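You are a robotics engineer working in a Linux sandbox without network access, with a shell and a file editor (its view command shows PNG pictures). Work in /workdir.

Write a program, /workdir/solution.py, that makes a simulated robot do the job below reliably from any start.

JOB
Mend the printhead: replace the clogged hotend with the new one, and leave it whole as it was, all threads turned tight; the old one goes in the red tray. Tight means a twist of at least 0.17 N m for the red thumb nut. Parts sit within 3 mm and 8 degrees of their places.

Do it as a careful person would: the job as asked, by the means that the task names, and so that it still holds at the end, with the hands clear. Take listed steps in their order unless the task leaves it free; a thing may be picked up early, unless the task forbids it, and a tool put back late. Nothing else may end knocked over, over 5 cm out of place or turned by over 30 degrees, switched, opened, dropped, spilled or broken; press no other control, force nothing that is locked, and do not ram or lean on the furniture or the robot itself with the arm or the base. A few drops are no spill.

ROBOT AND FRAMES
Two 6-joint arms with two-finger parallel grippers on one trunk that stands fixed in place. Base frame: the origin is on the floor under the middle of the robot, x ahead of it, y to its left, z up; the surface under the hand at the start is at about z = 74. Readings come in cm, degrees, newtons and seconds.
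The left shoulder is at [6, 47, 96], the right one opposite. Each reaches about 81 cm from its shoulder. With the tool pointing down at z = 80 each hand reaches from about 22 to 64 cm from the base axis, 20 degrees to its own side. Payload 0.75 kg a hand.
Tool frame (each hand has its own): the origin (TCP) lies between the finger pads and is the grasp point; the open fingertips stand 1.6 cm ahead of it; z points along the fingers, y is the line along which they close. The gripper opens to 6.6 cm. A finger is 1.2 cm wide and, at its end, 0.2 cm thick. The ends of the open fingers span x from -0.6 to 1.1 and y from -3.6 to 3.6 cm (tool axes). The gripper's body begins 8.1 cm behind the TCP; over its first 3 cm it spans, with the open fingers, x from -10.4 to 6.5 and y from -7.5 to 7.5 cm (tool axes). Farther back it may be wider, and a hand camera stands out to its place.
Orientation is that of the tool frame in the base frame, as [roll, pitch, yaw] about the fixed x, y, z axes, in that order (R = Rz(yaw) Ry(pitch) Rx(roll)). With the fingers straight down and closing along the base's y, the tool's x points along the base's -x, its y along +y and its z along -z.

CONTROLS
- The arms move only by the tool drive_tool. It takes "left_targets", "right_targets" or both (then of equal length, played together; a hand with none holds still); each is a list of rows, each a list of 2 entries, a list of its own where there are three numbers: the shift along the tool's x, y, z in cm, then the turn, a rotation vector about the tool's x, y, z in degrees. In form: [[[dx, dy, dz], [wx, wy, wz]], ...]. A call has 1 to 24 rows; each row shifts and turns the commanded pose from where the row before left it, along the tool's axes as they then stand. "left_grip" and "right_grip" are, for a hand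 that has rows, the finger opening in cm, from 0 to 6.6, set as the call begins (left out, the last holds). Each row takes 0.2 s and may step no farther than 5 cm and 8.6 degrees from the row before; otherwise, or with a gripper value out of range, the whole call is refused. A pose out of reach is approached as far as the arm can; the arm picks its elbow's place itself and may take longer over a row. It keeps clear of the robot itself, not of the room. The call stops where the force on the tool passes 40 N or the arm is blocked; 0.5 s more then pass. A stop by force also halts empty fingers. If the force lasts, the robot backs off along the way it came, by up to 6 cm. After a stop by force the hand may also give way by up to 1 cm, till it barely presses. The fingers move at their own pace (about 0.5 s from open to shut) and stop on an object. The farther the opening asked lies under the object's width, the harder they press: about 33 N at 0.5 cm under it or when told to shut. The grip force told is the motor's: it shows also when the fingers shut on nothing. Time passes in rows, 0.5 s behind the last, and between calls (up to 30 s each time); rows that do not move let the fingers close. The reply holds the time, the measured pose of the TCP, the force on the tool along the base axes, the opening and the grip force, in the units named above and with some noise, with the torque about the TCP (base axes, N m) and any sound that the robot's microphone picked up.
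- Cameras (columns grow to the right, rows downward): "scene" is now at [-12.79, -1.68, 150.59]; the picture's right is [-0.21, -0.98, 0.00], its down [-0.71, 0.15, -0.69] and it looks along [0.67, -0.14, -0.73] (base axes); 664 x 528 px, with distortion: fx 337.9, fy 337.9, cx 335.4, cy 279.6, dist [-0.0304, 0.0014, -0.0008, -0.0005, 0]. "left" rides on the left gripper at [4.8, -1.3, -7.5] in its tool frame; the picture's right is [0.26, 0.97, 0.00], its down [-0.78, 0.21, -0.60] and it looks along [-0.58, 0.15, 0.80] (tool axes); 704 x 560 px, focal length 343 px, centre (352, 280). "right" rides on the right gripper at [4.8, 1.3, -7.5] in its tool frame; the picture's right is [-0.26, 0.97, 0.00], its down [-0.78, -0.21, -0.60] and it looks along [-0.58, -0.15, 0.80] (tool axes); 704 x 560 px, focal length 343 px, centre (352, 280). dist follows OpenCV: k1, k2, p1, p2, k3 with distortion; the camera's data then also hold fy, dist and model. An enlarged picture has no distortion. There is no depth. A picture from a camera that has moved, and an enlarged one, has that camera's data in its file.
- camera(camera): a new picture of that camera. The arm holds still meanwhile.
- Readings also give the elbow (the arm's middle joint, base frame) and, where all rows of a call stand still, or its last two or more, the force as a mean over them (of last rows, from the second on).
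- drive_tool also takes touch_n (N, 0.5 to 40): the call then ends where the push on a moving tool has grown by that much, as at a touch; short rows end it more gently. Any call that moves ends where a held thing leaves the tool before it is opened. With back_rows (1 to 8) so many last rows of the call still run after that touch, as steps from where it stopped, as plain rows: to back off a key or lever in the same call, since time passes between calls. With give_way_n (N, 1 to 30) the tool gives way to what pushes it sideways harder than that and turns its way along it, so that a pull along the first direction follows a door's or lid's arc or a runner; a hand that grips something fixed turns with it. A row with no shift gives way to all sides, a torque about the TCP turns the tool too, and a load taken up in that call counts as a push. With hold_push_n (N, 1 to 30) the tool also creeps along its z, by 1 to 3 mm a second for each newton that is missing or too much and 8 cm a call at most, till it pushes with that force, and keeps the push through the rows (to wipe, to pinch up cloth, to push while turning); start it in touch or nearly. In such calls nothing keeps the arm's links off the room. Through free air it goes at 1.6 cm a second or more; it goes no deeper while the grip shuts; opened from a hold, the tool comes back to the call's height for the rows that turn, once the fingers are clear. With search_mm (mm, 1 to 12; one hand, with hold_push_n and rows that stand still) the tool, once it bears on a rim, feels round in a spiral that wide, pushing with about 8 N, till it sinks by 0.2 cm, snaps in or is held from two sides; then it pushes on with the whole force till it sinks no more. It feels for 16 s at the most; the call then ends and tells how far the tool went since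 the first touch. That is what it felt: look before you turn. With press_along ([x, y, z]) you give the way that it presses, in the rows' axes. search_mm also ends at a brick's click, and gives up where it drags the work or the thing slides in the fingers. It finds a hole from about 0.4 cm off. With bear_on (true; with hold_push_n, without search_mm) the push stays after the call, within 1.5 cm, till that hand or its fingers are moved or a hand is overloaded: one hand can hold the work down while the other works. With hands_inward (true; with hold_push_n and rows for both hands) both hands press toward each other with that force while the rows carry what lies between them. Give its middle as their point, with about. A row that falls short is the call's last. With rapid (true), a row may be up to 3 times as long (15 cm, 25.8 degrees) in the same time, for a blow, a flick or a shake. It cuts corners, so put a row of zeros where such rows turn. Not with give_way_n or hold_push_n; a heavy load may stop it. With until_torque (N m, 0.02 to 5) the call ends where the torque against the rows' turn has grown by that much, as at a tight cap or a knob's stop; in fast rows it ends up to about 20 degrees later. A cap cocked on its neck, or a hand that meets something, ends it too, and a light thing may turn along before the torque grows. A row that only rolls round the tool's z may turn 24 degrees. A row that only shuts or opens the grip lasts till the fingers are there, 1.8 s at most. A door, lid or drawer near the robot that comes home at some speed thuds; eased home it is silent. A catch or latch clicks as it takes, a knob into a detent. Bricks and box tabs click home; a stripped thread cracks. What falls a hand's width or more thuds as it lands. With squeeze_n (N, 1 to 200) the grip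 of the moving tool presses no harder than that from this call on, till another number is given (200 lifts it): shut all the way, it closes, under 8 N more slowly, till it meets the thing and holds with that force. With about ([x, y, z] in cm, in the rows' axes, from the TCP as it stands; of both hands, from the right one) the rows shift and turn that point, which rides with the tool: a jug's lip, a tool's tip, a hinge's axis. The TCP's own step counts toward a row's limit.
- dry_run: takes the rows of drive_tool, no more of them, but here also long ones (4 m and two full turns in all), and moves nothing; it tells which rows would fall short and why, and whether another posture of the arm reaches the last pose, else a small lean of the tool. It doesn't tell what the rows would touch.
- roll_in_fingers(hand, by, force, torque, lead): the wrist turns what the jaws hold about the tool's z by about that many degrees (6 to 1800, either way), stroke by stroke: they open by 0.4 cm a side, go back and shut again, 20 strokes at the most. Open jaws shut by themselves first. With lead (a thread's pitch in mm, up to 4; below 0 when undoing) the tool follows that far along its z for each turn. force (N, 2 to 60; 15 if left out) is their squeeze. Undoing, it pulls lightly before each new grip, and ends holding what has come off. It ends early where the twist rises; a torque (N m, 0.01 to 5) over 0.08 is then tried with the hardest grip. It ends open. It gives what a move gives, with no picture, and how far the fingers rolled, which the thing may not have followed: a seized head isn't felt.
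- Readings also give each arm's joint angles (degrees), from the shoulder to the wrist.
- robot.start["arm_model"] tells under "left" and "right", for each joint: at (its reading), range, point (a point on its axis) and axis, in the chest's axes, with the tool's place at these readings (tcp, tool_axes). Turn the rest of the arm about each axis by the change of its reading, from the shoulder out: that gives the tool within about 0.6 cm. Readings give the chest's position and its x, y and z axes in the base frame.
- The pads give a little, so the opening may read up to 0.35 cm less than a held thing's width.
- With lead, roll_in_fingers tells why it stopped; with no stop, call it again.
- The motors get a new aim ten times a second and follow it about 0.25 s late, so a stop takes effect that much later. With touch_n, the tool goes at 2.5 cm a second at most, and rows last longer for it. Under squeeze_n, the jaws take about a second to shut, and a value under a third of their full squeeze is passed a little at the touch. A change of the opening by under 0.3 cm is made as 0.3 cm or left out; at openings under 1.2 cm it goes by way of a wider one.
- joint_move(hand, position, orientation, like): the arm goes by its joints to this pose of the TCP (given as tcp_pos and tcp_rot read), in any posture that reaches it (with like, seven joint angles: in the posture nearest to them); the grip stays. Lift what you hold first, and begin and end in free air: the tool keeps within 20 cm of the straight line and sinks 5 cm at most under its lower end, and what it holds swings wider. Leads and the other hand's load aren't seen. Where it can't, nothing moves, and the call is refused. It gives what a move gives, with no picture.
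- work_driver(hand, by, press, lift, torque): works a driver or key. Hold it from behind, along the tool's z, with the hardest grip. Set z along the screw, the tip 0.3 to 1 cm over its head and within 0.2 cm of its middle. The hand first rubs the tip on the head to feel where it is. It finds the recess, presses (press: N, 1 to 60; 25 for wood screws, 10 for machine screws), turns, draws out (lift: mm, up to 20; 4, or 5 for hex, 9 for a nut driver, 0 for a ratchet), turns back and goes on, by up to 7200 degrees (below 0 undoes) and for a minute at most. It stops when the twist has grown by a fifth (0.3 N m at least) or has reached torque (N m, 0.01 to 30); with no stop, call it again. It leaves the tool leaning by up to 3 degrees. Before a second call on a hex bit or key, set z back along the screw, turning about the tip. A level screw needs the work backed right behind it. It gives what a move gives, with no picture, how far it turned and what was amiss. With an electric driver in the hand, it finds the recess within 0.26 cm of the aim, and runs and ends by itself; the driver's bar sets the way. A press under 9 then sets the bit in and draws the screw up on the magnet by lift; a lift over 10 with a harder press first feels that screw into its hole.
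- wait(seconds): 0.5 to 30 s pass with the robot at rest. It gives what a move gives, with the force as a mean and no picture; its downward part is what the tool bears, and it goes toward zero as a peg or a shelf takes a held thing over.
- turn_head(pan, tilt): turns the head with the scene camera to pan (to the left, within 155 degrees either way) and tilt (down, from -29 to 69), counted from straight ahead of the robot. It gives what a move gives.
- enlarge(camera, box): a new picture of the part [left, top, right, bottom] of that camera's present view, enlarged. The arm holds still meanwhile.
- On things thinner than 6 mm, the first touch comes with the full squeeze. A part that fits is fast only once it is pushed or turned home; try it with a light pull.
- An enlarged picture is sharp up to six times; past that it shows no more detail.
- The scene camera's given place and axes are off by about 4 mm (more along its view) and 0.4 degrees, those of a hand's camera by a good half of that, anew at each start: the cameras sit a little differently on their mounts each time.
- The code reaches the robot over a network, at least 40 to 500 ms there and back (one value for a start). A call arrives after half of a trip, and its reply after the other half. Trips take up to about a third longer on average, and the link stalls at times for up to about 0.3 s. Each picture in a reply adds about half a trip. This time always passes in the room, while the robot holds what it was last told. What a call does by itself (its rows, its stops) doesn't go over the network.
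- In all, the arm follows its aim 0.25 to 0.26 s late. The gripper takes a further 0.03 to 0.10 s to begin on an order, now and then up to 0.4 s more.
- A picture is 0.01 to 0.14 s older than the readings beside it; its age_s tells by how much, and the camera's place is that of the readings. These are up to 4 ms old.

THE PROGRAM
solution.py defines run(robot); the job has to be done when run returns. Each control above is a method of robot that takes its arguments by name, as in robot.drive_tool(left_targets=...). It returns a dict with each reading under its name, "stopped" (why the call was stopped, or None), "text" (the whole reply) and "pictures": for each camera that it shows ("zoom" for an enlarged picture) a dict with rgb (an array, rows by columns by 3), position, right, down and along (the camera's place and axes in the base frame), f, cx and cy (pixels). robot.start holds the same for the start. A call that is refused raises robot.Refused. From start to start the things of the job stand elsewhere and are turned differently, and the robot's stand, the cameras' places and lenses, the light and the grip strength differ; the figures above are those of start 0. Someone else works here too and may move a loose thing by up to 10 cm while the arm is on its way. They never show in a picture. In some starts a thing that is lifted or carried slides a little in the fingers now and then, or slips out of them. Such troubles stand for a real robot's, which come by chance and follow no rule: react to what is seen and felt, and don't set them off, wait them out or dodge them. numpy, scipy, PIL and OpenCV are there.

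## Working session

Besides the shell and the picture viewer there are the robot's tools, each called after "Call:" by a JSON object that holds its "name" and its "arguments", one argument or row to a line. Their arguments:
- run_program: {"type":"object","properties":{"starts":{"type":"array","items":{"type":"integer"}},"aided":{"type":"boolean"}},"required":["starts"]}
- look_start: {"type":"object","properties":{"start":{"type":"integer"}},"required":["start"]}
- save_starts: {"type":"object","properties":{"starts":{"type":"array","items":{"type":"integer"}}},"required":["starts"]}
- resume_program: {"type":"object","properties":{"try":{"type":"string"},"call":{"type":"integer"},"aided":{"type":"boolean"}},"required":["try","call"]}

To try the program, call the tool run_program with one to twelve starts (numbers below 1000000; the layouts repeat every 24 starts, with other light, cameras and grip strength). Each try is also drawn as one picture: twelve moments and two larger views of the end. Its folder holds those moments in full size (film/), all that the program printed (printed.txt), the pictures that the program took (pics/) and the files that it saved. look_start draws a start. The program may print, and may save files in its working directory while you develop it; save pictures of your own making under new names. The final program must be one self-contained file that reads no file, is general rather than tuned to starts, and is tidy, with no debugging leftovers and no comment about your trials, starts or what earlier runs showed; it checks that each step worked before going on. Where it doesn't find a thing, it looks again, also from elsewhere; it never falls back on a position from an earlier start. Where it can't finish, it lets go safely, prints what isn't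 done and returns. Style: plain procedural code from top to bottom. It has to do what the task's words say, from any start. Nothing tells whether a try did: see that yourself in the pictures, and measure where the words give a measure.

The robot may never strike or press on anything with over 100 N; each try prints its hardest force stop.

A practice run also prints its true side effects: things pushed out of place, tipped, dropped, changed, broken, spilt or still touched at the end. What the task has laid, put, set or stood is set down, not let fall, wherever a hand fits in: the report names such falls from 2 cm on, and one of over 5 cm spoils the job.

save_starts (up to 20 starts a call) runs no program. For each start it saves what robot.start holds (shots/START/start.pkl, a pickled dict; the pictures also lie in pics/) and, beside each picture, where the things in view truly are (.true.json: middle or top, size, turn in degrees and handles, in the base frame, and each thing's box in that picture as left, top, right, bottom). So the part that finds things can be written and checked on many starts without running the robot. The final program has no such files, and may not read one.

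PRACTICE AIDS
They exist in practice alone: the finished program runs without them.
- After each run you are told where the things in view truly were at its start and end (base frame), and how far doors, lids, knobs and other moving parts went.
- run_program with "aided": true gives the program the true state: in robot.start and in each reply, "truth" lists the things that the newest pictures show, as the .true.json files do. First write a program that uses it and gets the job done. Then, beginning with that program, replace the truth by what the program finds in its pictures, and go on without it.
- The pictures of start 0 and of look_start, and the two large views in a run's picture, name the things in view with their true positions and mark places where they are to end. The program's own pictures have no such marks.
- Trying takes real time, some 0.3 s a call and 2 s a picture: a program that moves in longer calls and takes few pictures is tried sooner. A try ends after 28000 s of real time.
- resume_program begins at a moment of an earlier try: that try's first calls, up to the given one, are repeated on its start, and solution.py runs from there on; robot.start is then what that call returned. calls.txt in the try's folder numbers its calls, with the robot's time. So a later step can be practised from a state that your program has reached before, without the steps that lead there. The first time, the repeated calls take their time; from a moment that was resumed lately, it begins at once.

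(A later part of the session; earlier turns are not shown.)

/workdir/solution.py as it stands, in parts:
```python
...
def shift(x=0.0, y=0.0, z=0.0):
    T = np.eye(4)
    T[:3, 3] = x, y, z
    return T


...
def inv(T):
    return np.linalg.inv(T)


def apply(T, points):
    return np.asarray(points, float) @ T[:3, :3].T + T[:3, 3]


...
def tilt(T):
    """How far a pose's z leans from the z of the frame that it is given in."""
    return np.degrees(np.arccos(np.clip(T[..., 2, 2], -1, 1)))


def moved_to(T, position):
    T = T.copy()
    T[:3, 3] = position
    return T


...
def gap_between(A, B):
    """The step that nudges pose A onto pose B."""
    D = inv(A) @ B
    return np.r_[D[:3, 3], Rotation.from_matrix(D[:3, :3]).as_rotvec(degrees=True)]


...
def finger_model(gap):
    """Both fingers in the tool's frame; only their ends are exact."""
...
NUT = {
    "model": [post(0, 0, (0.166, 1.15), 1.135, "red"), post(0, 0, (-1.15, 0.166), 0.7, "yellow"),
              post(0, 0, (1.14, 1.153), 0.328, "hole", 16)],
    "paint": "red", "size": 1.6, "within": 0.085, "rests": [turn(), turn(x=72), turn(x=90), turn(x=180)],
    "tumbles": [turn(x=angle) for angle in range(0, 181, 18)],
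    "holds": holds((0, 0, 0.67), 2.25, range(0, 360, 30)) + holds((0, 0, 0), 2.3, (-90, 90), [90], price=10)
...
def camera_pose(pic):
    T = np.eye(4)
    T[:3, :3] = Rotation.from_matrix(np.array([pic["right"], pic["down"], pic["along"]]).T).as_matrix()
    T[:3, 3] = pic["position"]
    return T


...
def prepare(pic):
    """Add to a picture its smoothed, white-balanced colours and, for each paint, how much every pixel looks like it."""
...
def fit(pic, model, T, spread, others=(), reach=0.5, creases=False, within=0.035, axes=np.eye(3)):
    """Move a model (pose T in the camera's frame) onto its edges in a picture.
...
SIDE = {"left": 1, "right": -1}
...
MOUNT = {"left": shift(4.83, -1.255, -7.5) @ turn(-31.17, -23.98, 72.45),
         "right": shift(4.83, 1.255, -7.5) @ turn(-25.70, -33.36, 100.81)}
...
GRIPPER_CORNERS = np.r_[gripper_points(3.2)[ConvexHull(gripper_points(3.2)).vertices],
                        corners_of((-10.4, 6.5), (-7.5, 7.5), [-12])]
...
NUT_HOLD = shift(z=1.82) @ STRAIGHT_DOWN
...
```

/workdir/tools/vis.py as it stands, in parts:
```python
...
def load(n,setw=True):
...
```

Call:
{"name": "run_program", "arguments": {
  "starts": [84,85,86,87,88,89,90,91,92,93,94,95]
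}}

```text
start 84: the program ran to its end; ended at 745 s after 552 calls; force stops 0; side effects: none; picture: runs/038_start84/film.png
truly, at the start (base frame, cm): printhead middle [45.2, 11.1, 77.1], turned -131.0 degrees; new hotend middle [53.3, 34.0, 75.7], turned -148.0 degrees; fan cover middle [45.1, 11.2, 78.1], turned -131.0 degrees; red thumb nut middle [48.3, 12.6, 80.6], turned -131.0 degrees; red thumb nut middle [44.2, 7.9, 80.6], turned -131.0 degrees; clogged hotend middle [44.5, 11.8, 77.4], turned -131.0 degrees; red tray top [55.9, -7.8, 74.4], turned -108.0 degrees; spares board middle [45.4, 38.6, 75.1], turned -84.0 degrees; red tray middle [55.9, -7.8, 75.2], turned -108.0 degrees
truly, at the end (base frame, cm): printhead middle [45.2, 11.5, 77.1], turned -130.0 degrees; new hotend middle [44.4, 12.2, 77.4], turned -131.0 degrees; fan cover middle [45.1, 11.7, 78.1], turned -130.0 degrees; red thumb nut middle [48.2, 13.0, 80.6], turned 66.0 degrees; red thumb nut middle [44.2, 8.3, 80.6], turned 24.0 degrees; clogged hotend middle [55.2, -9.9, 75.5], turned -107.0 degrees; red tray top [55.8, -7.8, 74.4], turned -108.0 degrees; spares board middle [45.4, 38.6, 75.1], turned -84.0 degrees
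Trying again: the old hotend slipped out of the fingers.
Trying again: the new hotend is not where it was.
The printhead is mended.

start 85: the program ran to its end; ended at 713 s after 428 calls; force stops 0; side effects: none; picture: runs/038_start85/film.png
truly, at the start (base frame, cm): printhead middle [30.8, 0.3, 77.1], turned -73.0 degrees; new hotend middle [44.3, 20.8, 75.7], turned 142.0 degrees; fan cover middle [30.7, 0.3, 78.1], turned -73.0 degrees; red thumb nut middle [31.2, 3.7, 80.6], turned -73.0 degrees; red thumb nut middle [33.0, -2.2, 80.6], turned -73.0 degrees; clogged hotend middle [29.9, 0.1, 77.4], turned -73.0 degrees; red tray top [47.2, -16.9, 74.4], turned -84.0 degrees; spares board middle [47.5, 32.8, 75.1], turned -96.0 degrees; red tray middle [47.2, -16.9, 75.2], turned -84.0 degrees
truly, at the end (base frame, cm): printhead middle [30.4, 0.5, 77.1], turned -73.0 degrees; new hotend middle [29.5, 0.2, 77.4], turned -72.0 degrees; fan cover middle [30.3, 0.4, 78.1], turned -72.0 degrees; red thumb nut middle [30.9, 3.9, 80.6], turned 136.0 degrees; red thumb nut middle [32.7, -2.1, 80.6], turned 107.0 degrees; clogged hotend middle [47.2, -17.2, 75.5], turned -99.0 degrees; red tray top [47.2, -16.9, 74.4], turned -84.0 degrees; spares board middle [47.5, 32.8, 75.1], turned -96.0 degrees; red tray middle [47.2, -16.9, 75.2], turned -84.0 degrees; orange t-shirt middle [61.1, -57.2, 77.6], its own corners (two of the hem, then the upper outer ends) [[61.6, -65.1, 74.5], [60.7, -57.9, 74.5], [70.9, -52.2, 74.5], [53.4, -62.7, 74.5]], the middle of its top edge [63.4, -48.8, 74.9], 21% lying open
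The printhead is mended.

start 86: the program ran to its end; ended at 910 s after 639 calls; force stops 0; side effects: none; picture: runs/038_start86/film.png
truly, at the start (base frame, cm): printhead middle [39.6, -1.2, 77.1], turned -131.0 degrees; new hotend middle [50.8, 27.2, 75.7], turned -136.0 degrees; fan cover middle [39.5, -1.1, 78.1], turned -131.0 degrees; red thumb nut middle [42.7, 0.2, 80.6], turned -131.0 degrees; red thumb nut middle [38.7, -4.5, 80.6], turned -131.0 degrees; clogged hotend middle [38.9, -0.6, 77.4], turned -131.0 degrees; red tray top [49.5, -19.5, 74.4], turned -103.0 degrees; red tray middle [49.5, -19.5, 75.2], turned -103.0 degrees; spares board middle [47.2, 27.7, 75.1], turned -111.0 degrees
truly, at the end (base frame, cm): printhead middle [40.6, -1.6, 77.1], turned -134.0 degrees; new hotend middle [40.0, -1.0, 77.4], turned -133.0 degrees; fan cover middle [40.5, -1.5, 78.1], turned -133.0 degrees; red thumb nut middle [43.8, -0.3, 80.6], turned 118.0 degrees; red thumb nut middle [39.5, -4.8, 80.6], turned 123.0 degrees; clogged hotend middle [49.7, -19.5, 75.5], turned -163.0 degrees; red tray top [49.6, -19.5, 74.4], turned -103.0 degrees; spares board middle [47.2, 27.7, 75.1], turned -111.0 degrees; red tray middle [49.6, -19.5, 75.2], turned -103.0 degrees
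Trying again: the first nut has shifted in the fingers.
Trying again: the second nut is not where it was.
Trying again: the fingers missed the second nut.
Trying again: the fingers missed the second nut.
Trying again: the fingers missed the second nut.
Trying again: the right hand met something.
The printhead is mended.

start 87: the program ran to its end; ended at 642 s after 447 calls; force stops 0; side effects: none; picture: runs/038_start87/film.png
truly, at the start (base frame, cm): printhead middle [32.9, 3.2, 77.1], turned -83.0 degrees; new hotend middle [46.6, 14.2, 75.2], turned 57.0 degrees; fan cover middle [32.7, 3.2, 78.1], turned -83.0 degrees; red thumb nut middle [33.9, 6.4, 80.6], turned -83.0 degrees; red thumb nut middle [34.6, 0.3, 80.6], turned -83.0 degrees; clogged hotend middle [31.9, 3.1, 77.4], turned -83.0 degrees; red tray top [43.9, -12.9, 74.4], turned -90.0 degrees; red tray middle [43.9, -12.9, 75.2], turned -90.0 degrees; spares board middle [39.1, 30.9, 75.1], turned -90.0 degrees
truly, at the end (base frame, cm): printhead middle [32.2, 3.0, 77.1], turned -86.0 degrees; new hotend middle [31.3, 2.9, 77.4], turned -86.0 degrees; fan cover middle [32.2, 3.0, 78.1], turned -86.0 degrees; red thumb nut middle [33.4, 6.2, 80.6], turned 96.0 degrees; red thumb nut middle [33.8, 0.0, 80.6], turned 88.0 degrees; clogged hotend middle [44.0, -13.1, 75.5], turned -105.0 degrees; red tray top [44.0, -12.9, 74.4], turned -90.0 degrees; spares board middle [39.1, 30.9, 75.1], turned -90.0 degrees; red tray middle [44.0, -12.9, 75.2], turned -90.0 degrees; orange t-shirt middle [61.1, -57.2, 77.6], its own corners (two of the hem, then the upper outer ends) [[61.5, -65.1, 74.5], [60.7, -57.9, 74.5], [70.9, -52.3, 74.5], [53.4, -62.7, 74.5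]], the middle of its top edge [63.3, -48.8, 74.9], 21% lying open
The printhead is mended.

start 88: the program ran to its end; ended at 704 s after 443 calls; force stops 0; side effects: none; picture: runs/038_start88/film.png
truly, at the start (base frame, cm): printhead middle [42.3, 6.1, 77.1], turned -66.0 degrees; new hotend middle [37.2, 31.8, 75.7], turned 26.0 degrees; fan cover middle [42.2, 6.0, 78.1], turned -66.0 degrees; red thumb nut middle [42.3, 9.5, 80.6], turned -66.0 degrees; red thumb nut middle [44.9, 3.8, 80.6], turned -66.0 degrees; clogged hotend middle [41.4, 5.7, 77.4], turned -66.0 degrees; red tray top [51.5, -17.8, 74.4], turned -65.0 degrees; red tray middle [51.5, -17.8, 75.2], turned -65.0 degrees; spares board middle [38.1, 32.6, 75.1], turned -89.0 degrees
truly, at the end (base frame, cm): printhead middle [41.9, 6.2, 77.1], turned -65.0 degrees; new hotend middle [41.0, 5.8, 77.4], turned -65.0 degrees; fan cover middle [41.8, 6.1, 78.1], turned -65.0 degrees; red thumb nut middle [41.8, 9.6, 80.6], turned 90.0 degrees; red thumb nut middle [44.4, 4.0, 80.6], turned 123.0 degrees; clogged hotend middle [51.6, -17.6, 75.5], turned -139.0 degrees; red tray top [51.5, -17.8, 74.4], turned -65.0 degrees; spares board middle [38.1, 32.6, 75.1], turned -89.0 degrees; red tray middle [51.5, -17.8, 75.2], turned -65.0 degrees
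The printhead is mended.

start 89: the program ran to its end; ended at 784 s after 550 calls; force stops 0; side effects: none; picture: runs/038_start89/film.png
truly, at the start (base frame, cm): printhead middle [40.9, -0.7, 77.1], turned -73.0 degrees; new hotend middle [39.2, 24.6, 75.7], turned 42.0 degrees; fan cover middle [40.8, -0.8, 78.1], turned -73.0 degrees; red thumb nut middle [41.4, 2.6, 80.6], turned -73.0 degrees; red thumb nut middle [43.2, -3.3, 80.6], turned -73.0 degrees; clogged hotend middle [40.0, -1.0, 77.4], turned -73.0 degrees; red tray top [51.2, -18.3, 74.4], turned -95.0 degrees; spares board middle [44.2, 29.2, 75.1], turned -80.0 degrees; red tray middle [51.2, -18.3, 75.2], turned -95.0 degrees; printhead leaflet middle [80.3, 8.9, 87.3], turned -94.0 degrees
truly, at the end (base frame, cm): printhead middle [39.8, -1.6, 77.1], turned -76.0 degrees; new hotend middle [38.9, -1.8, 77.4], turned -76.0 degrees; fan cover middle [39.7, -1.6, 78.1], turned -77.0 degrees; red thumb nut middle [40.4, 1.8, 80.6], turned 113.0 degrees; red thumb nut middle [41.9, -4.2, 80.6], turned -180.0 degrees; clogged hotend middle [51.1, -18.0, 75.5], turned -95.0 degrees; red tray top [51.2, -18.3, 74.4], turned -95.0 degrees; spares board middle [44.2, 29.2, 75.1], turned -80.0 degrees; red tray middle [51.2, -18.3, 75.2], turned -95.0 degrees
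Trying again: the second nut is not where it was.
The printhead is mended.

start 90: the program ran to its end; ended at 642 s after 456 calls; force stops 0; side effects: none; picture: runs/038_start90/film.png
truly, at the start (base frame, cm): printhead middle [45.4, 6.4, 77.1], turned -77.0 degrees; new hotend middle [46.6, 29.2, 75.7], turned 124.0 degrees; fan cover middle [45.2, 6.4, 78.1], turned -77.0 degrees; red thumb nut middle [46.1, 9.8, 80.6], turned -77.0 degrees; red thumb nut middle [47.4, 3.7, 80.6], turned -77.0 degrees; clogged hotend middle [44.4, 6.2, 77.4], turned -77.0 degrees; red tray top [42.6, -11.3, 74.4], turned -110.0 degrees; spares board middle [39.6, 37.1, 75.1], turned -96.0 degrees; red tray middle [42.6, -11.3, 75.2], turned -110.0 degrees; printhead leaflet middle [70.8, 2.3, 87.3], turned -97.0 degrees
truly, at the end (base frame, cm): printhead middle [44.8, 6.5, 77.1], turned -77.0 degrees; new hotend middle [43.9, 6.3, 77.4], turned -76.0 degrees; fan cover middle [44.7, 6.4, 78.1], turned -77.0 degrees; red thumb nut middle [45.5, 9.8, 80.6], turned 113.0 degrees; red thumb nut middle [46.9, 3.8, 80.6], turned 88.0 degrees; clogged hotend middle [42.7, -8.4, 75.5], turned -155.0 degrees; red tray top [42.6, -11.3, 74.4], turned -110.0 degrees; spares board middle [39.6, 37.1, 75.1], turned -96.0 degrees; orange t-shirt middle [61.1, -47.2, 77.6], its own corners (two of the hem, then the upper outer ends) [[61.5, -55.1, 74.5], [60.7, -47.9, 74.5], [70.9, -42.3, 74.5], [53.4, -52.7, 74.5]], the middle of its top edge [63.3, -38.8, 74.9], 21% lying open; laundry bin middle [62.0, -47.5, 78.2], turned 0.0 degrees; red tray middle [42.6, -11.3, 75.2], turned -110.0 degrees
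The printhead is mended.

start 91: the program ran to its end; ended at 689 s after 466 calls; force stops 0; side effects: none; picture: runs/038_start91/film.png
truly, at the start (base frame, cm): printhead middle [46.3, 8.0, 77.1], turned -96.0 degrees; new hotend middle [47.8, 35.0, 75.7], turned -151.0 degrees; fan cover middle [46.2, 8.1, 78.1], turned -96.0 degrees; red thumb nut middle [48.0, 11.0, 80.6], turned -96.0 degrees; red thumb nut middle [47.4, 4.8, 80.6], turned -96.0 degrees; clogged hotend middle [45.4, 8.1, 77.4], turned -96.0 degrees; red tray top [46.3, -13.2, 74.4], turned -64.0 degrees; spares board middle [44.1, 36.1, 75.1], turned -77.0 degrees; red tray middle [46.3, -13.2, 75.2], turned -64.0 degrees
truly, at the end (base frame, cm): printhead middle [43.9, 10.0, 77.1], turned -96.0 degrees; new hotend middle [43.0, 10.2, 77.4], turned -96.0 degrees; fan cover middle [43.8, 10.0, 78.1], turned -96.0 degrees; red thumb nut middle [45.6, 13.0, 80.6], turned 88.0 degrees; red thumb nut middle [44.9, 6.8, 80.6], turned 85.0 degrees; clogged hotend middle [46.1, -13.6, 75.5], turned -128.0 degrees; red tray top [46.2, -13.2, 74.4], turned -64.0 degrees; spares board middle [44.1, 36.1, 75.1], turned -77.0 degrees; red tray middle [46.2, -13.2, 75.2], turned -64.0 degrees
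The printhead is mended.

start 92: the program ran to its end; ended at 665 s after 418 calls; force stops 0; side effects: none; picture: runs/038_start92/film.png
truly, at the start (base frame, cm): printhead middle [37.6, 8.5, 77.1], turned -110.0 degrees; new hotend middle [51.0, 26.8, 75.7], turned 29.0 degrees; fan cover middle [37.5, 8.5, 78.1], turned -110.0 degrees; red thumb nut middle [40.0, 10.9, 80.6], turned -110.0 degrees; red thumb nut middle [37.8, 5.1, 80.6], turned -110.0 degrees; clogged hotend middle [36.7, 8.8, 77.4], turned -110.0 degrees; red tray top [44.8, -12.9, 74.4], turned -125.0 degrees; spares board middle [43.9, 35.5, 75.1], turned -89.0 degrees; red tray middle [44.8, -12.9, 75.2], turned -125.0 degrees; printhead leaflet middle [76.8, 16.6, 87.3], turned -95.0 degrees
truly, at the end (base frame, cm): printhead middle [37.5, 8.8, 77.1], turned -112.0 degrees; new hotend middle [36.7, 9.1, 77.4], turned -112.0 degrees; fan cover middle [37.4, 8.7, 78.1], turned -112.0 degrees; red thumb nut middle [40.0, 11.1, 80.6], turned 90.0 degrees; red thumb nut middle [37.6, 5.4, 80.6], turned 79.0 degrees; clogged hotend middle [44.7, -13.0, 75.5], turned -125.0 degrees; red tray top [44.8, -12.9, 74.4], turned -125.0 degrees; spares board middle [43.9, 35.5, 75.1], turned -89.0 degrees; red tray middle [44.8, -12.9, 75.2], turned -125.0 degrees
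The printhead is mended.

start 93: the program ran to its end; ended at 1034 s after 603 calls; force stops 0; side effects: none; picture: runs/038_start93/film.png
truly, at the start (base frame, cm): printhead middle [51.3, 8.2, 77.1], turned -92.0 degrees; new hotend middle [45.6, 38.1, 75.7], turned 121.0 degrees; fan cover middle [51.1, 8.2, 78.1], turned -92.0 degrees; red thumb nut middle [52.8, 11.2, 80.6], turned -92.0 degrees; red thumb nut middle [52.5, 5.1, 80.6], turned -92.0 degrees; clogged hotend middle [50.3, 8.2, 77.4], turned -92.0 degrees; red tray top [43.7, -15.0, 74.4], turned -99.0 degrees; red tray middle [43.7, -15.0, 75.2], turned -99.0 degrees; spares board middle [45.3, 36.4, 75.1], turned -109.0 degrees; printhead leaflet middle [72.6, 9.5, 87.3], turned -87.0 degrees
truly, at the end (base frame, cm): printhead middle [50.3, 7.5, 77.1], turned -95.0 degrees; new hotend middle [49.4, 7.5, 77.4], turned -95.0 degrees; fan cover middle [50.3, 7.5, 78.1], turned -95.0 degrees; red thumb nut middle [52.0, 10.4, 80.6], turned 15.0 degrees; red thumb nut middle [51.4, 4.3, 80.6], turned 98.0 degrees; clogged hotend middle [43.9, -15.2, 75.5], turned -39.0 degrees; red tray top [43.7, -15.0, 74.4], turned -99.0 degrees; spares board middle [45.3, 36.4, 75.1], turned -109.0 degrees; orange t-shirt middle [61.1, -47.2, 77.6], its own corners (two of the hem, then the upper outer ends) [[61.5, -55.1, 74.5], [60.7, -47.9, 74.5], [70.9, -42.3, 74.5], [53.4, -52.7, 74.5]], the middle of its top edge [63.3, -38.8, 74.9], 21% lying open; red tray middle [43.7, -15.0, 75.2], turned -99.0 degrees; laundry bin middle [62.0, -47.5, 78.2], turned 0.0 degrees
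Trying again: the first nut has shifted in the fingers.
Trying again: the first nut has shifted in the fingers.
Trying again: the first nut has shifted in the fingers.
The printhead is mended.

start 94: the program ran to its end; ended at 628 s after 440 calls; force stops 0; side effects: none; picture: runs/038_start94/film.png
truly, at the start (base frame, cm): printhead middle [44.6, -3.2, 77.1], turned -69.0 degrees; new hotend middle [44.3, 19.4, 75.7], turned -80.0 degrees; fan cover middle [44.5, -3.3, 78.1], turned -69.0 degrees; red thumb nut middle [44.8, 0.2, 80.6], turned -69.0 degrees; red thumb nut middle [47.0, -5.6, 80.6], turned -69.0 degrees; clogged hotend middle [43.7, -3.6, 77.4], turned -69.0 degrees; red tray top [46.1, -26.1, 74.4], turned -58.0 degrees; red tray middle [46.1, -26.1, 75.2], turned -58.0 degrees; spares board middle [40.4, 22.9, 75.1], turned -93.0 degrees
truly, at the end (base frame, cm): printhead middle [43.7, -3.3, 77.1], turned -65.0 degrees; new hotend middle [42.9, -3.6, 77.4], turned -67.0 degrees; fan cover middle [43.6, -3.3, 78.1], turned -66.0 degrees; red thumb nut middle [43.7, 0.1, 80.6], turned 132.0 degrees; red thumb nut middle [46.3, -5.5, 80.6], turned 97.0 degrees; clogged hotend middle [46.1, -26.5, 75.5], turned -88.0 degrees; red tray top [46.1, -26.1, 74.4], turned -58.0 degrees; spares board middle [40.4, 22.9, 75.1], turned -93.0 degrees; red tray middle [46.1, -26.1, 75.2], turned -58.0 degrees
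The printhead is mended.

start 95: the program ran to its end; ended at 731 s after 464 calls; force stops 0; side effects: none; picture: runs/038_start95/film.png
truly, at the start (base frame, cm): printhead middle [40.0, -0.1, 77.1], turned -89.0 degrees; new hotend middle [32.3, 14.4, 75.7], turned -39.0 degrees; fan cover middle [39.8, -0.1, 78.1], turned -89.0 degrees; red thumb nut middle [41.3, 3.0, 80.6], turned -89.0 degrees; red thumb nut middle [41.5, -3.2, 80.6], turned -89.0 degrees; clogged hotend middle [39.1, -0.1, 77.4], turned -89.0 degrees; red tray top [47.1, -20.8, 74.4], turned -76.0 degrees; spares board middle [39.8, 27.9, 75.1], turned -93.0 degrees; red tray middle [47.1, -20.8, 75.2], turned -76.0 degrees
truly, at the end (base frame, cm): printhead middle [38.7, 0.1, 77.1], turned -88.0 degrees; new hotend middle [37.8, 0.1, 77.4], turned -88.0 degrees; fan cover middle [38.5, 0.1, 78.1], turned -87.0 degrees; red thumb nut middle [40.0, 3.3, 80.6], turned 116.0 degrees; red thumb nut middle [40.2, -2.9, 80.6], turned 71.0 degrees; clogged hotend middle [47.1, -20.4, 75.5], turned -104.0 degrees; red tray top [47.1, -20.8, 74.4], turned -76.0 degrees; spares board middle [39.9, 27.9, 75.1], turned -93.0 degrees; red tray middle [47.1, -20.8, 75.2], turned -76.0 degrees; orange t-shirt middle [61.1, -57.2, 77.6], its own corners (two of the hem, then the upper outer ends) [[61.5, -65.1, 74.5], [60.7, -57.9, 74.5], [70.9, -52.3, 74.5], [53.4, -62.7, 74.5]], the middle of its top edge [63.3, -48.8, 74.9], 21% lying open
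The printhead is mended.
```

```bash
cd /workdir; cat tools/fm.py; ls runs/038_start86 | head; wc -l runs/038_start86/calls.txt; sed -n 340,640p runs/038_start86/calls.txt | cut -c1-170 | head -150
```

```text
# fm.py RUN FROMCALL TOCALL STEP : montage of a final-build run's pics
import glob,cv2,numpy as np,re,sys,os
run,a,b,st=sys.argv[1],*map(int,sys.argv[2:5])
fs=sorted(glob.glob('/workdir/runs/%s/pics/*_zoom.png'%run),key=lambda f:int(os.path.basename(f).split('_')[0]))
fs=[f for f in fs if a<=int(os.path.basename(f).split('_')[0])<=b][::st][:36]
ims=[]
for f in fs:
    im=cv2.resize(cv2.imread(f),(200,159),interpolation=cv2.INTER_AREA); cv2.putText(im,os.path.basename(f).split('_')[0],(3,14),0,0.45,(0,255,255)); ims.append(im)
ims+=[ims[0]*0]*(-len(ims)%6)
cv2.imwrite('/workdir/view/a.png',np.vstack([np.hstack(ims[i:i+6]) for i in range(0,len(ims),6)]))
calls.txt
film
film.png
pics
printed.txt
solution.py
639 runs/038_start86/calls.txt
340 492.3 s enlarge
341 493.7 s drive_tool
342 494.6 s drive_tool
343 495.5 s drive_tool
344 496.3 s drive_tool
345 496.4 s enlarge
346 497.4 s drive_tool
347 497.5 s enlarge
348 498.5 s drive_tool
349 499.4 s drive_tool
350 500.3 s drive_tool
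351 501.1 s drive_tool
352 501.2 s enlarge
353 503.0 s drive_tool
354 507.2 s drive_tool
355 508.6 s drive_tool
356 510.2 s drive_tool
357 511.4 s drive_tool
358 512.3 s drive_tool
359 513.7 s drive_tool
360 517.2 s drive_tool
361 517.3 s enlarge
362 518.3 s drive_tool
363 519.7 s drive_tool
364 523.6 s drive_tool
365 526.1 s drive_tool
366 529.5 s drive_tool
367 529.6 s enlarge
368 531.4 s drive_tool
369 535.5 s drive_tool
370 537.9 s drive_tool
371 541.3 s drive_tool
372 541.4 s enlarge
373 542.5 s drive_tool
374 543.9 s drive_tool
375 548.9 s drive_tool
376 551.4 s drive_tool
377 554.8 s drive_tool
378 554.9 s enlarge
379 556.8 s drive_tool
380 560.7 s drive_tool
381 563.1 s drive_tool
382 566.5 s drive_tool
383 566.6 s enlarge
384 567.7 s drive_tool
385 569.1 s drive_tool
386 569.9 s drive_tool
387 574.1 s drive_tool
388 575.7 s drive_tool
389 579.2 s drive_tool
390 579.3 s enlarge
391 581.3 s drive_tool
392 582.7 s drive_tool
393 586.0 s drive_tool
394 586.8 s drive_tool
395 587.8 s drive_tool
396 589.4 s drive_tool
397 589.5 s enlarge
398 593.0 s drive_tool
399 593.8 s drive_tool
400 593.9 s enlarge
401 595.4 s drive_tool
402 595.5 s enlarge
403 595.8 s enlarge
404 597.4 s drive_tool
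405 598.2 s drive_tool
406 599.9 s drive_tool
407 601.3 s drive_tool
408 604.1 s drive_tool
409 605.2 s turn_head
410 605.3 s camera
411 605.5 s enlarge
412 609.9 s drive_tool
413 610.0 s enlarge
414 613.8 s drive_tool
415 613.9 s enlarge
416 615.3 s drive_tool
417 615.4 s enlarge
418 616.4 s drive_tool
419 617.2 s drive_tool
420 618.0 s drive_tool
421 618.9 s drive_tool
422 619.7 s drive_tool
423 620.6 s drive_tool
424 621.4 s drive_tool
425 623.2 s drive_tool
426 624.4 s drive_tool
427 625.2 s drive_tool
428 626.0 s drive_tool
429 626.9 s drive_tool
430 628.7 s drive_tool
431 629.5 s drive_tool
432 630.5 s drive_tool
433 632.1 s drive_tool
434 633.7 s drive_tool
435 637.5 s drive_tool
436 638.6 s turn_head
437 638.7 s camera
438 638.9 s enlarge
439 644.1 s drive_tool
440 644.2 s enlarge
441 645.7 s drive_tool
442 645.8 s enlarge
443 646.8 s drive_tool
444 647.6 s drive_tool
445 648.5 s drive_tool
446 649.3 s drive_tool
447 650.1 s drive_tool
448 650.9 s drive_tool
449 651.7 s drive_tool
450 653.5 s drive_tool
451 654.7 s drive_tool
452 655.9 s drive_tool
453 657.1 s drive_tool
454 658.1 s drive_tool
455 659.9 s drive_tool
456 660.8 s drive_tool
457 661.8 s drive_tool
458 663.4 s drive_tool
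459 665.0 s drive_tool
460 668.6 s drive_tool
461 669.8 s turn_head
462 669.9 s camera
463 670.0 s enlarge
464 675.4 s drive_tool
465 675.5 s enlarge
466 677.0 s drive_tool
467 677.1 s enlarge
468 678.1 s drive_tool
469 678.9 s drive_tool
470 679.7 s drive_tool
471 680.5 s drive_tool
472 681.4 s drive_tool
473 682.2 s drive_tool
474 683.0 s drive_tool
475 684.8 s drive_tool
476 686.3 s drive_tool
477 687.5 s drive_tool
478 688.8 s drive_tool
479 689.6 s drive_tool
480 691.4 s drive_tool
481 692.2 s drive_tool
482 693.2 s drive_tool
483 695.0 s drive_tool
484 696.6 s drive_tool
485 700.4 s drive_tool
486 701.5 s turn_head
487 701.6 s camera
488 701.8 s enlarge
489 707.1 s drive_tool
```

View /workdir/runs/038_start86/film.png

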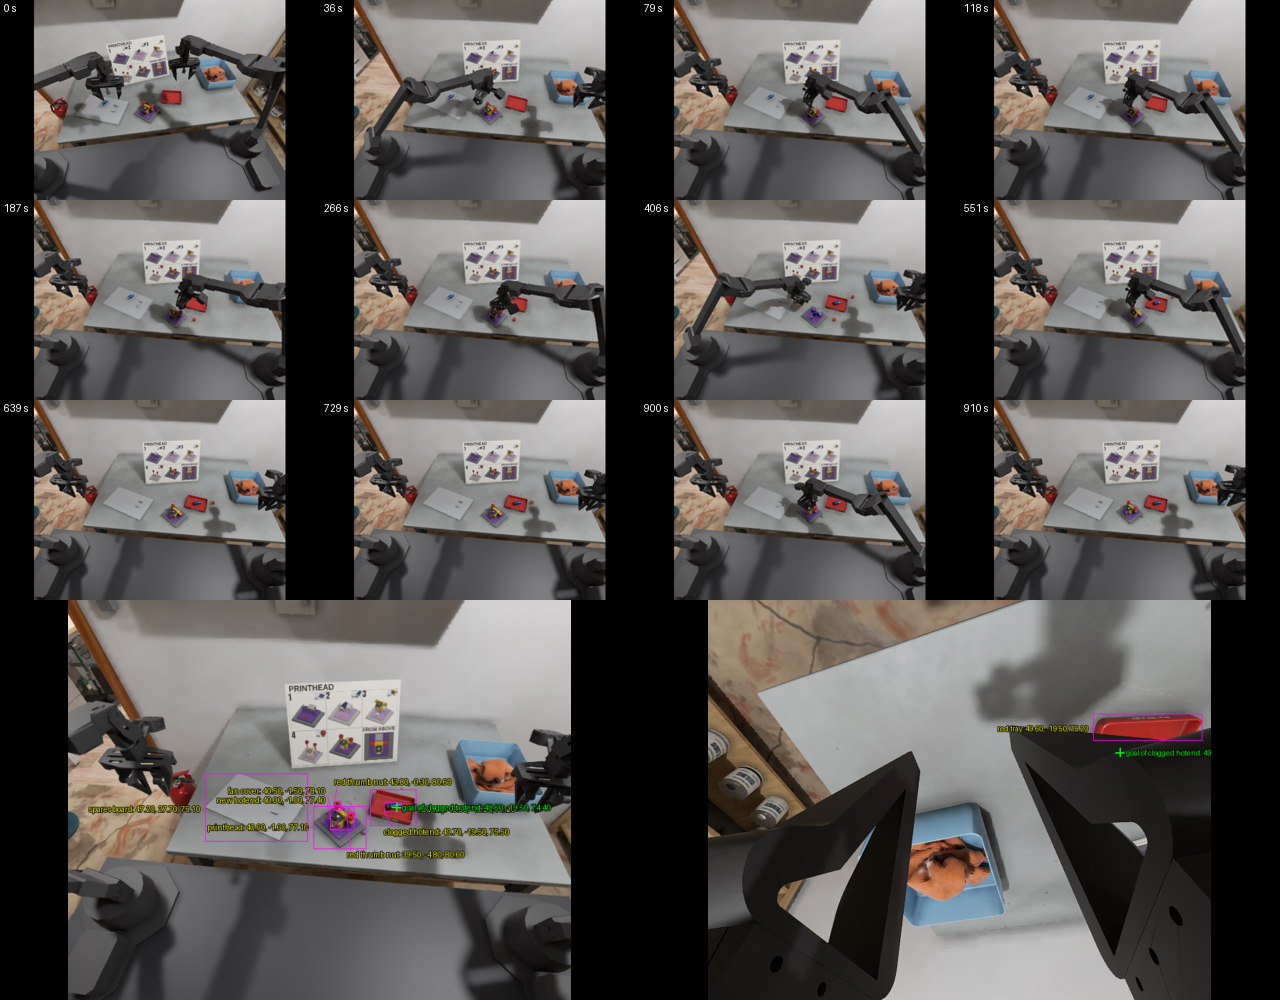

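```bash
cd /workdir && python3 tools/fm.py 038_start86 395 580 1
```

```text
(no output)
```

View /workdir/view/a.png

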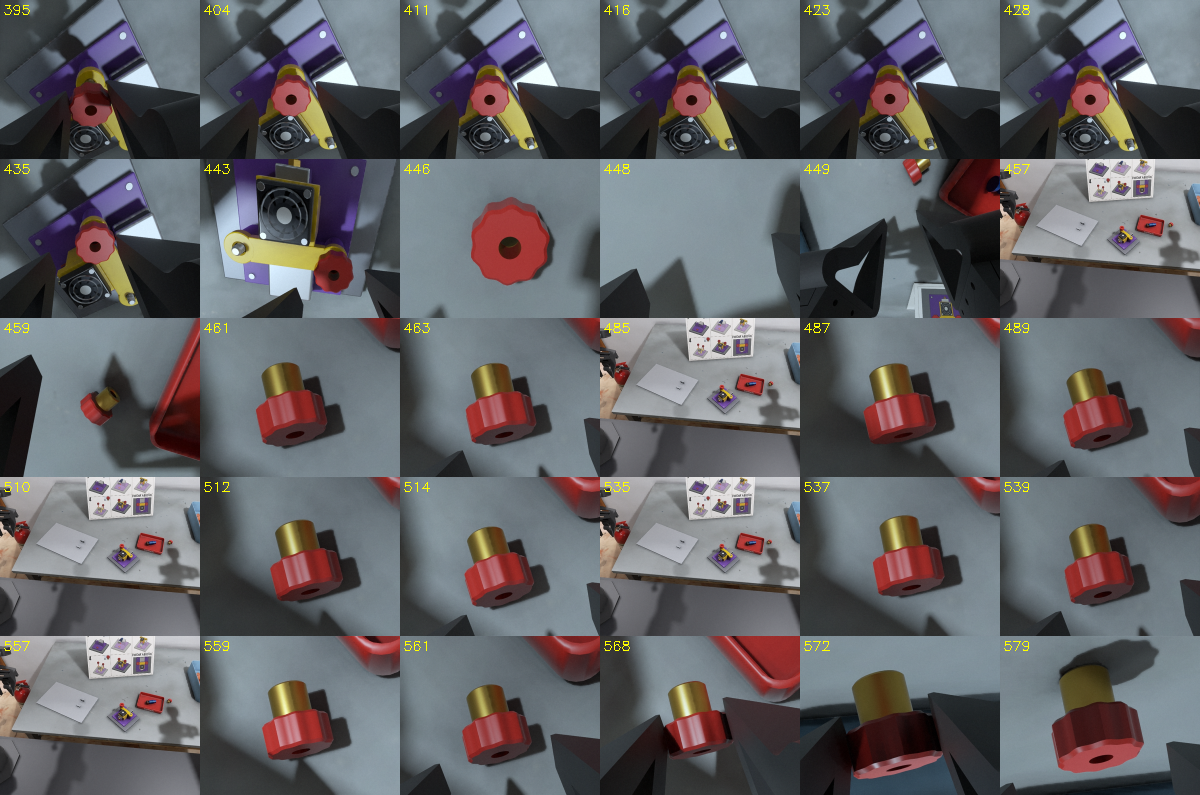

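```bash
cd /workdir && cat > /tmp/q.py <<'E'
import json,glob
exec(open('/workdir/solution.py').read())
np.set_printoptions(precision=1,suppress=True,linewidth=160)
for n in (446,448,463,489,514,539,561):
    f=glob.glob('runs/038_start86/pics/%d_zoom*.json'%n)[0]; d=json.load(open(f))
    if n==446: print(d)
    try:
        T=camera_pose(d)@inv(MOUNT['right'])
    except Exception as e:
        print(e); break
    H=T@shift(z=3)
    print(n,'tcp',T[:3,3],'z',T[:3,2].round(2).tolist(),'x',T[:3,0].round(2).tolist(),'lean',180-tilt(T))
    if n in (463,561): print(apply(H,GRIPPER_CORNERS[-8:]), apply(H,[0,0,-20]))
for f in glob.glob('shots/14/**/*scene*.true.json',recursive=True):
    t=json.load(open(f))
    for x in (t if isinstance(t,list) else t.get('things',t)): print(str(x)[:250])
E
python3 /tmp/q.py; grep -c . runs/038_start93/calls.txt; python3 tools/fm.py 038_start93 380 560 1
```

```text
{'position': [51.58, -33.44, 90.33], 'right': [-0.2627, 0.9646, 0.0244], 'down': [0.775, 0.1959, 0.6009], 'along': [0.5749, 0.1768, -0.7989], 'f': 1699.1, 'cx': 332.2, 'cy': 877.2, 'age_s': 0.023}
446 tcp [ 56.4 -31.9  82.9] z [-0.0, 0.02, -1.0] x [-0.87, -0.5, -0.01] lean 1.4126195874931398
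448 tcp [ 56.  -31.4  80.1] z [0.01, 0.03, -1.0] x [-0.87, -0.5, -0.02] lean 1.7179845650925927
463 tcp [ 54.7 -32.8  79.5] z [-0.42, 0.44, -0.8] x [-0.62, 0.51, 0.6] lean 37.07628866623148
[[ 58.2 -45.8  76.8]
 [ 68.2 -34.7  77.7]
 [ 47.8 -37.3  87. ]
 [ 57.8 -26.1  87.9]
 [ 59.9 -47.5  80. ]
 [ 69.9 -36.4  80.8]
 [ 49.4 -39.   90.1]
 [ 59.4 -27.8  91. ]] [ 61.8 -40.2  93. ]
489 tcp [ 55.1 -32.9  79.8] z [-0.41, 0.44, -0.8] x [-0.62, 0.51, 0.6] lean 36.78558511817164
514 tcp [ 55.3 -32.5  79.8] z [-0.42, 0.44, -0.8] x [-0.62, 0.51, 0.6] lean 37.04169901692836
539 tcp [ 55.2 -32.1  79.6] z [-0.42, 0.43, -0.8] x [-0.62, 0.5, 0.6] lean 37.08211587258481
561 tcp [ 54.4 -32.3  78.9] z [-0.45, 0.43, -0.78] x [-0.59, 0.51, 0.62] lean 38.540920630585106
[[ 57.8 -45.4  76.2]
 [ 67.9 -34.3  76.6]
 [ 47.8 -36.7  86.7]
 [ 57.9 -25.6  87.1]
 [ 59.5 -47.1  79.2]
 [ 69.6 -36.   79.6]
 [ 49.6 -38.4  89.7]
 [ 59.6 -27.3  90.1]] [ 62.  -39.7  92.2]
{'name': 'printhead', 'centre': [39.6, -1.2, 77.1], 'size': [13.0, 11.6, 6.2], 'yaw': -131.0, 'tilt': 0, 'foot_top_z': [74.0, 80.2], 'box': [355, 300, 418, 351]}
{'name': 'new hotend', 'centre': [50.8, 27.2, 75.7], 'size': [2.2, 6.1, 2.2], 'yaw': -136.0, 'tilt': 15, 'foot_top_z': [74.3, 77.0], 'box': [290, 269, 308, 280]}
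{'name': 'fan cover', 'centre': [39.5, -1.1, 78.1], 'size': [8.2, 5.1, 4.6], 'yaw': -131.0, 'tilt': 0, 'foot_top_z': [75.8, 80.4], 'box': [376, 301, 404, 328]}
{'name': 'red thumb nut', 'centre': [42.7, 0.2, 80.6], 'size': [2.4, 2.4, 2.3], 'yaw': -131.0, 'tilt': 0, 'foot_top_z': [79.4, 81.7], 'box': [380, 294, 390, 305]}
{'name': 'red thumb nut', 'centre': [38.7, -4.5, 80.6], 'size': [2.4, 2.4, 2.3], 'yaw': -131.0, 'tilt': 0, 'foot_top_z': [79.4, 81.7], 'box': [397, 309, 406, 320]}
{'name': 'clogged hotend', 'centre': [38.9, -0.6, 77.4], 'size': [2.2, 6.1, 2.2], 'yaw': -131.0, 'tilt': 0, 'foot_top_z': [76.3, 78.5], 'box': [375, 317, 384, 327]}
{'name': 'red tray', 'top': [49.5, -19.5, 74.4], 'size': [12.8, 9.8], 'yaw': -103.0}
{'name': 'red tray', 'centre': [49.5, -19.5, 75.2], 'size': [14.0, 11.0, 2.5], 'yaw': -103.0, 'tilt': 0, 'foot_top_z': [74.0, 76.5], 'box': [425, 282, 482, 329]}
{'name': 'spares board', 'centre': [47.2, 27.7, 75.1], 'size': [30.0, 19.0, 2.2], 'yaw': -111.0, 'tilt': 0, 'foot_top_z': [74.0, 76.2], 'box': [237, 248, 353, 331]}
603
```

View /workdir/view/a.png

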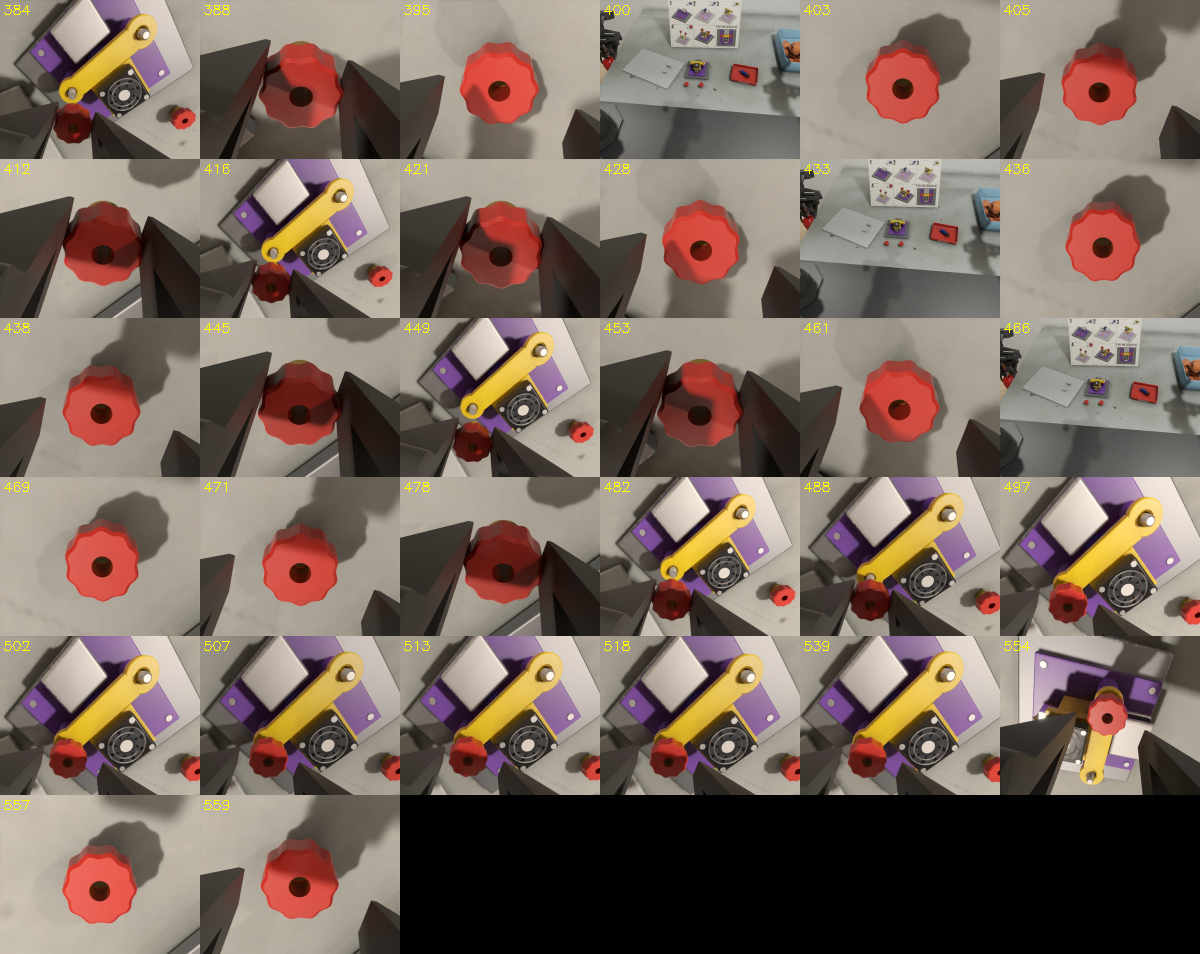

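```bash
cd /workdir && cat > /tmp/q2.py <<'E'
import json,glob,sys,os
exec(open('/workdir/solution.py').read())
np.set_printoptions(precision=2,suppress=True,linewidth=160)
def ld(run,n):
    d=json.load(open(glob.glob('runs/%s/pics/%03d_zoom*.json'%(run,n))[0])); d['rgb']=cv2.imread('runs/%s/pics/%03d_zoom.png'%(run,n))[...,::-1].copy()
    return prepare(d)
run,hand=sys.argv[1:3]
ns=sorted(int(os.path.basename(f).split('_')[0]) for f in glob.glob('runs/%s/pics/*_zoom.png'%run))
mount=None
for n in ns[:12]:
    p=ld(run,n)
    if abs(p['position'][1]-42*SIDE[hand])<4:
        T,s,_=fit(p,finger_model(6.6),inv(MOUNT[hand]),[0.25]*6,reach=0.7); print('mount',n,s,gap_between(inv(MOUNT[hand]),T)); mount=inv(T)
for n in map(int,sys.argv[3:]):
    p=ld(run,n); others=[(finger_model(2.25),inv(mount))]
    T0=inv(mount)@inv(NUT_HOLD)
    F=fit(p,NUT['model'],T0,[.5,.5,.5,5,5,1],others,0.3,within=NUT['within'])
    G=fit(p,NUT['model'],moved_to(T0,F[0][:3,3]),[.5,.5,.5,.05,.05,.05],others,0.1,within=NUT['within'])
    tl=p['pose']@inv(MOUNT[hand])
    print(n,'read lean %.1f'%(180-tilt(tl)),end=' ')
    for R in (F,G):
        P=mount@R[0]; print('| share %.2f tilt %.1f'%(R[1],tilt(P)),P[:2,2],'off',apply(P,[0,0,-1.15])-apply(inv(NUT_HOLD),[0,0,-1.15]),end=' ')
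    print()
E
python3 /tmp/q2.py 038_start93 left 384 388 412 416 421 445 449 453 478 482 488; ls runs/038_start86/pics | grep zoom.png | awk -F_ '$1>340 && $1<400' | tr '\n' ' '
```

```text
mount 20 1.0 [-0.35  0.08  0.54  0.06  0.1  -0.09]
384 read lean 2.6 | share 0.85 tilt 176.8 [-0.05  0.02] off [-0.08 -0.03  0.27] | share 0.82 tilt 180.0 [-0.  0.] off [-0.26  0.02  0.41] 
388 read lean 2.4 | share 0.88 tilt 179.1 [0.02 0.  ] off [-0.26  0.02  0.3 ] | share 0.86 tilt 180.0 [ 0. -0.] off [-0.27  0.03  0.36] 
412 read lean 1.8 | share 0.96 tilt 178.4 [ 0.03 -0.01] off [-0.27  0.03  0.11] | share 0.89 tilt 180.0 [ 0. -0.] off [-0.28  0.03  0.17] 
416 read lean 2.3 | share 0.82 tilt 176.8 [-0.06  0.01] off [-0.03 -0.03  0.01] | share 0.85 tilt 180.0 [-0.  0.] off [-0.16 -0.01  0.08] 
421 read lean 1.8 | share 0.88 tilt 178.7 [ 0.02 -0.01] off [-0.25  0.03  0.07] | share 0.84 tilt 180.0 [ 0. -0.] off [-0.27  0.03  0.16] 
445 read lean 1.7 | share 0.90 tilt 179.0 [0.02 0.  ] off [-0.38  0.01  0.03] | share 0.86 tilt 180.0 [ 0. -0.] off [-0.37  0.03  0.06] 
449 read lean 2.2 | share 0.82 tilt 178.6 [-0.02  0.  ] off [-0.23  0.02 -0.01] | share 0.88 tilt 180.0 [-0.  0.] off [-0.3   0.02  0.04] 
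453 read lean 2.0 | share 0.85 tilt 178.9 [ 0.02 -0.01] off [-0.36  0.04 -0.  ] | share 0.81 tilt 180.0 [ 0. -0.] off [-0.37  0.03  0.04] 
478 read lean 1.6 | share 0.94 tilt 178.8 [ 0.02 -0.01] off [-0.09  0.01  0.16] | share 0.91 tilt 180.0 [ 0. -0.] off [-0.1   0.02  0.23] 
482 read lean 2.3 | share 0.87 tilt 179.6 [ 0.   -0.01] off [-0.01 -0.01  0.15] | share 0.88 tilt 180.0 [ 0. -0.] off [ 0.   -0.01  0.15] 
488 read lean 2.2 | share 0.86 tilt 178.4 [-0.03 -0.01] off [0.05 0.01 0.14] | share 0.86 tilt 180.0 [-0. -0.] off [ 0.01 -0.    0.16] 
345_zoom.png 349_zoom.png 354_zoom.png 361_zoom.png 366_zoom.png 369_zoom.png 371_zoom.png 378_zoom.png 382_zoom.png 388_zoom.png 390_zoom.png 395_zoom.png 
```

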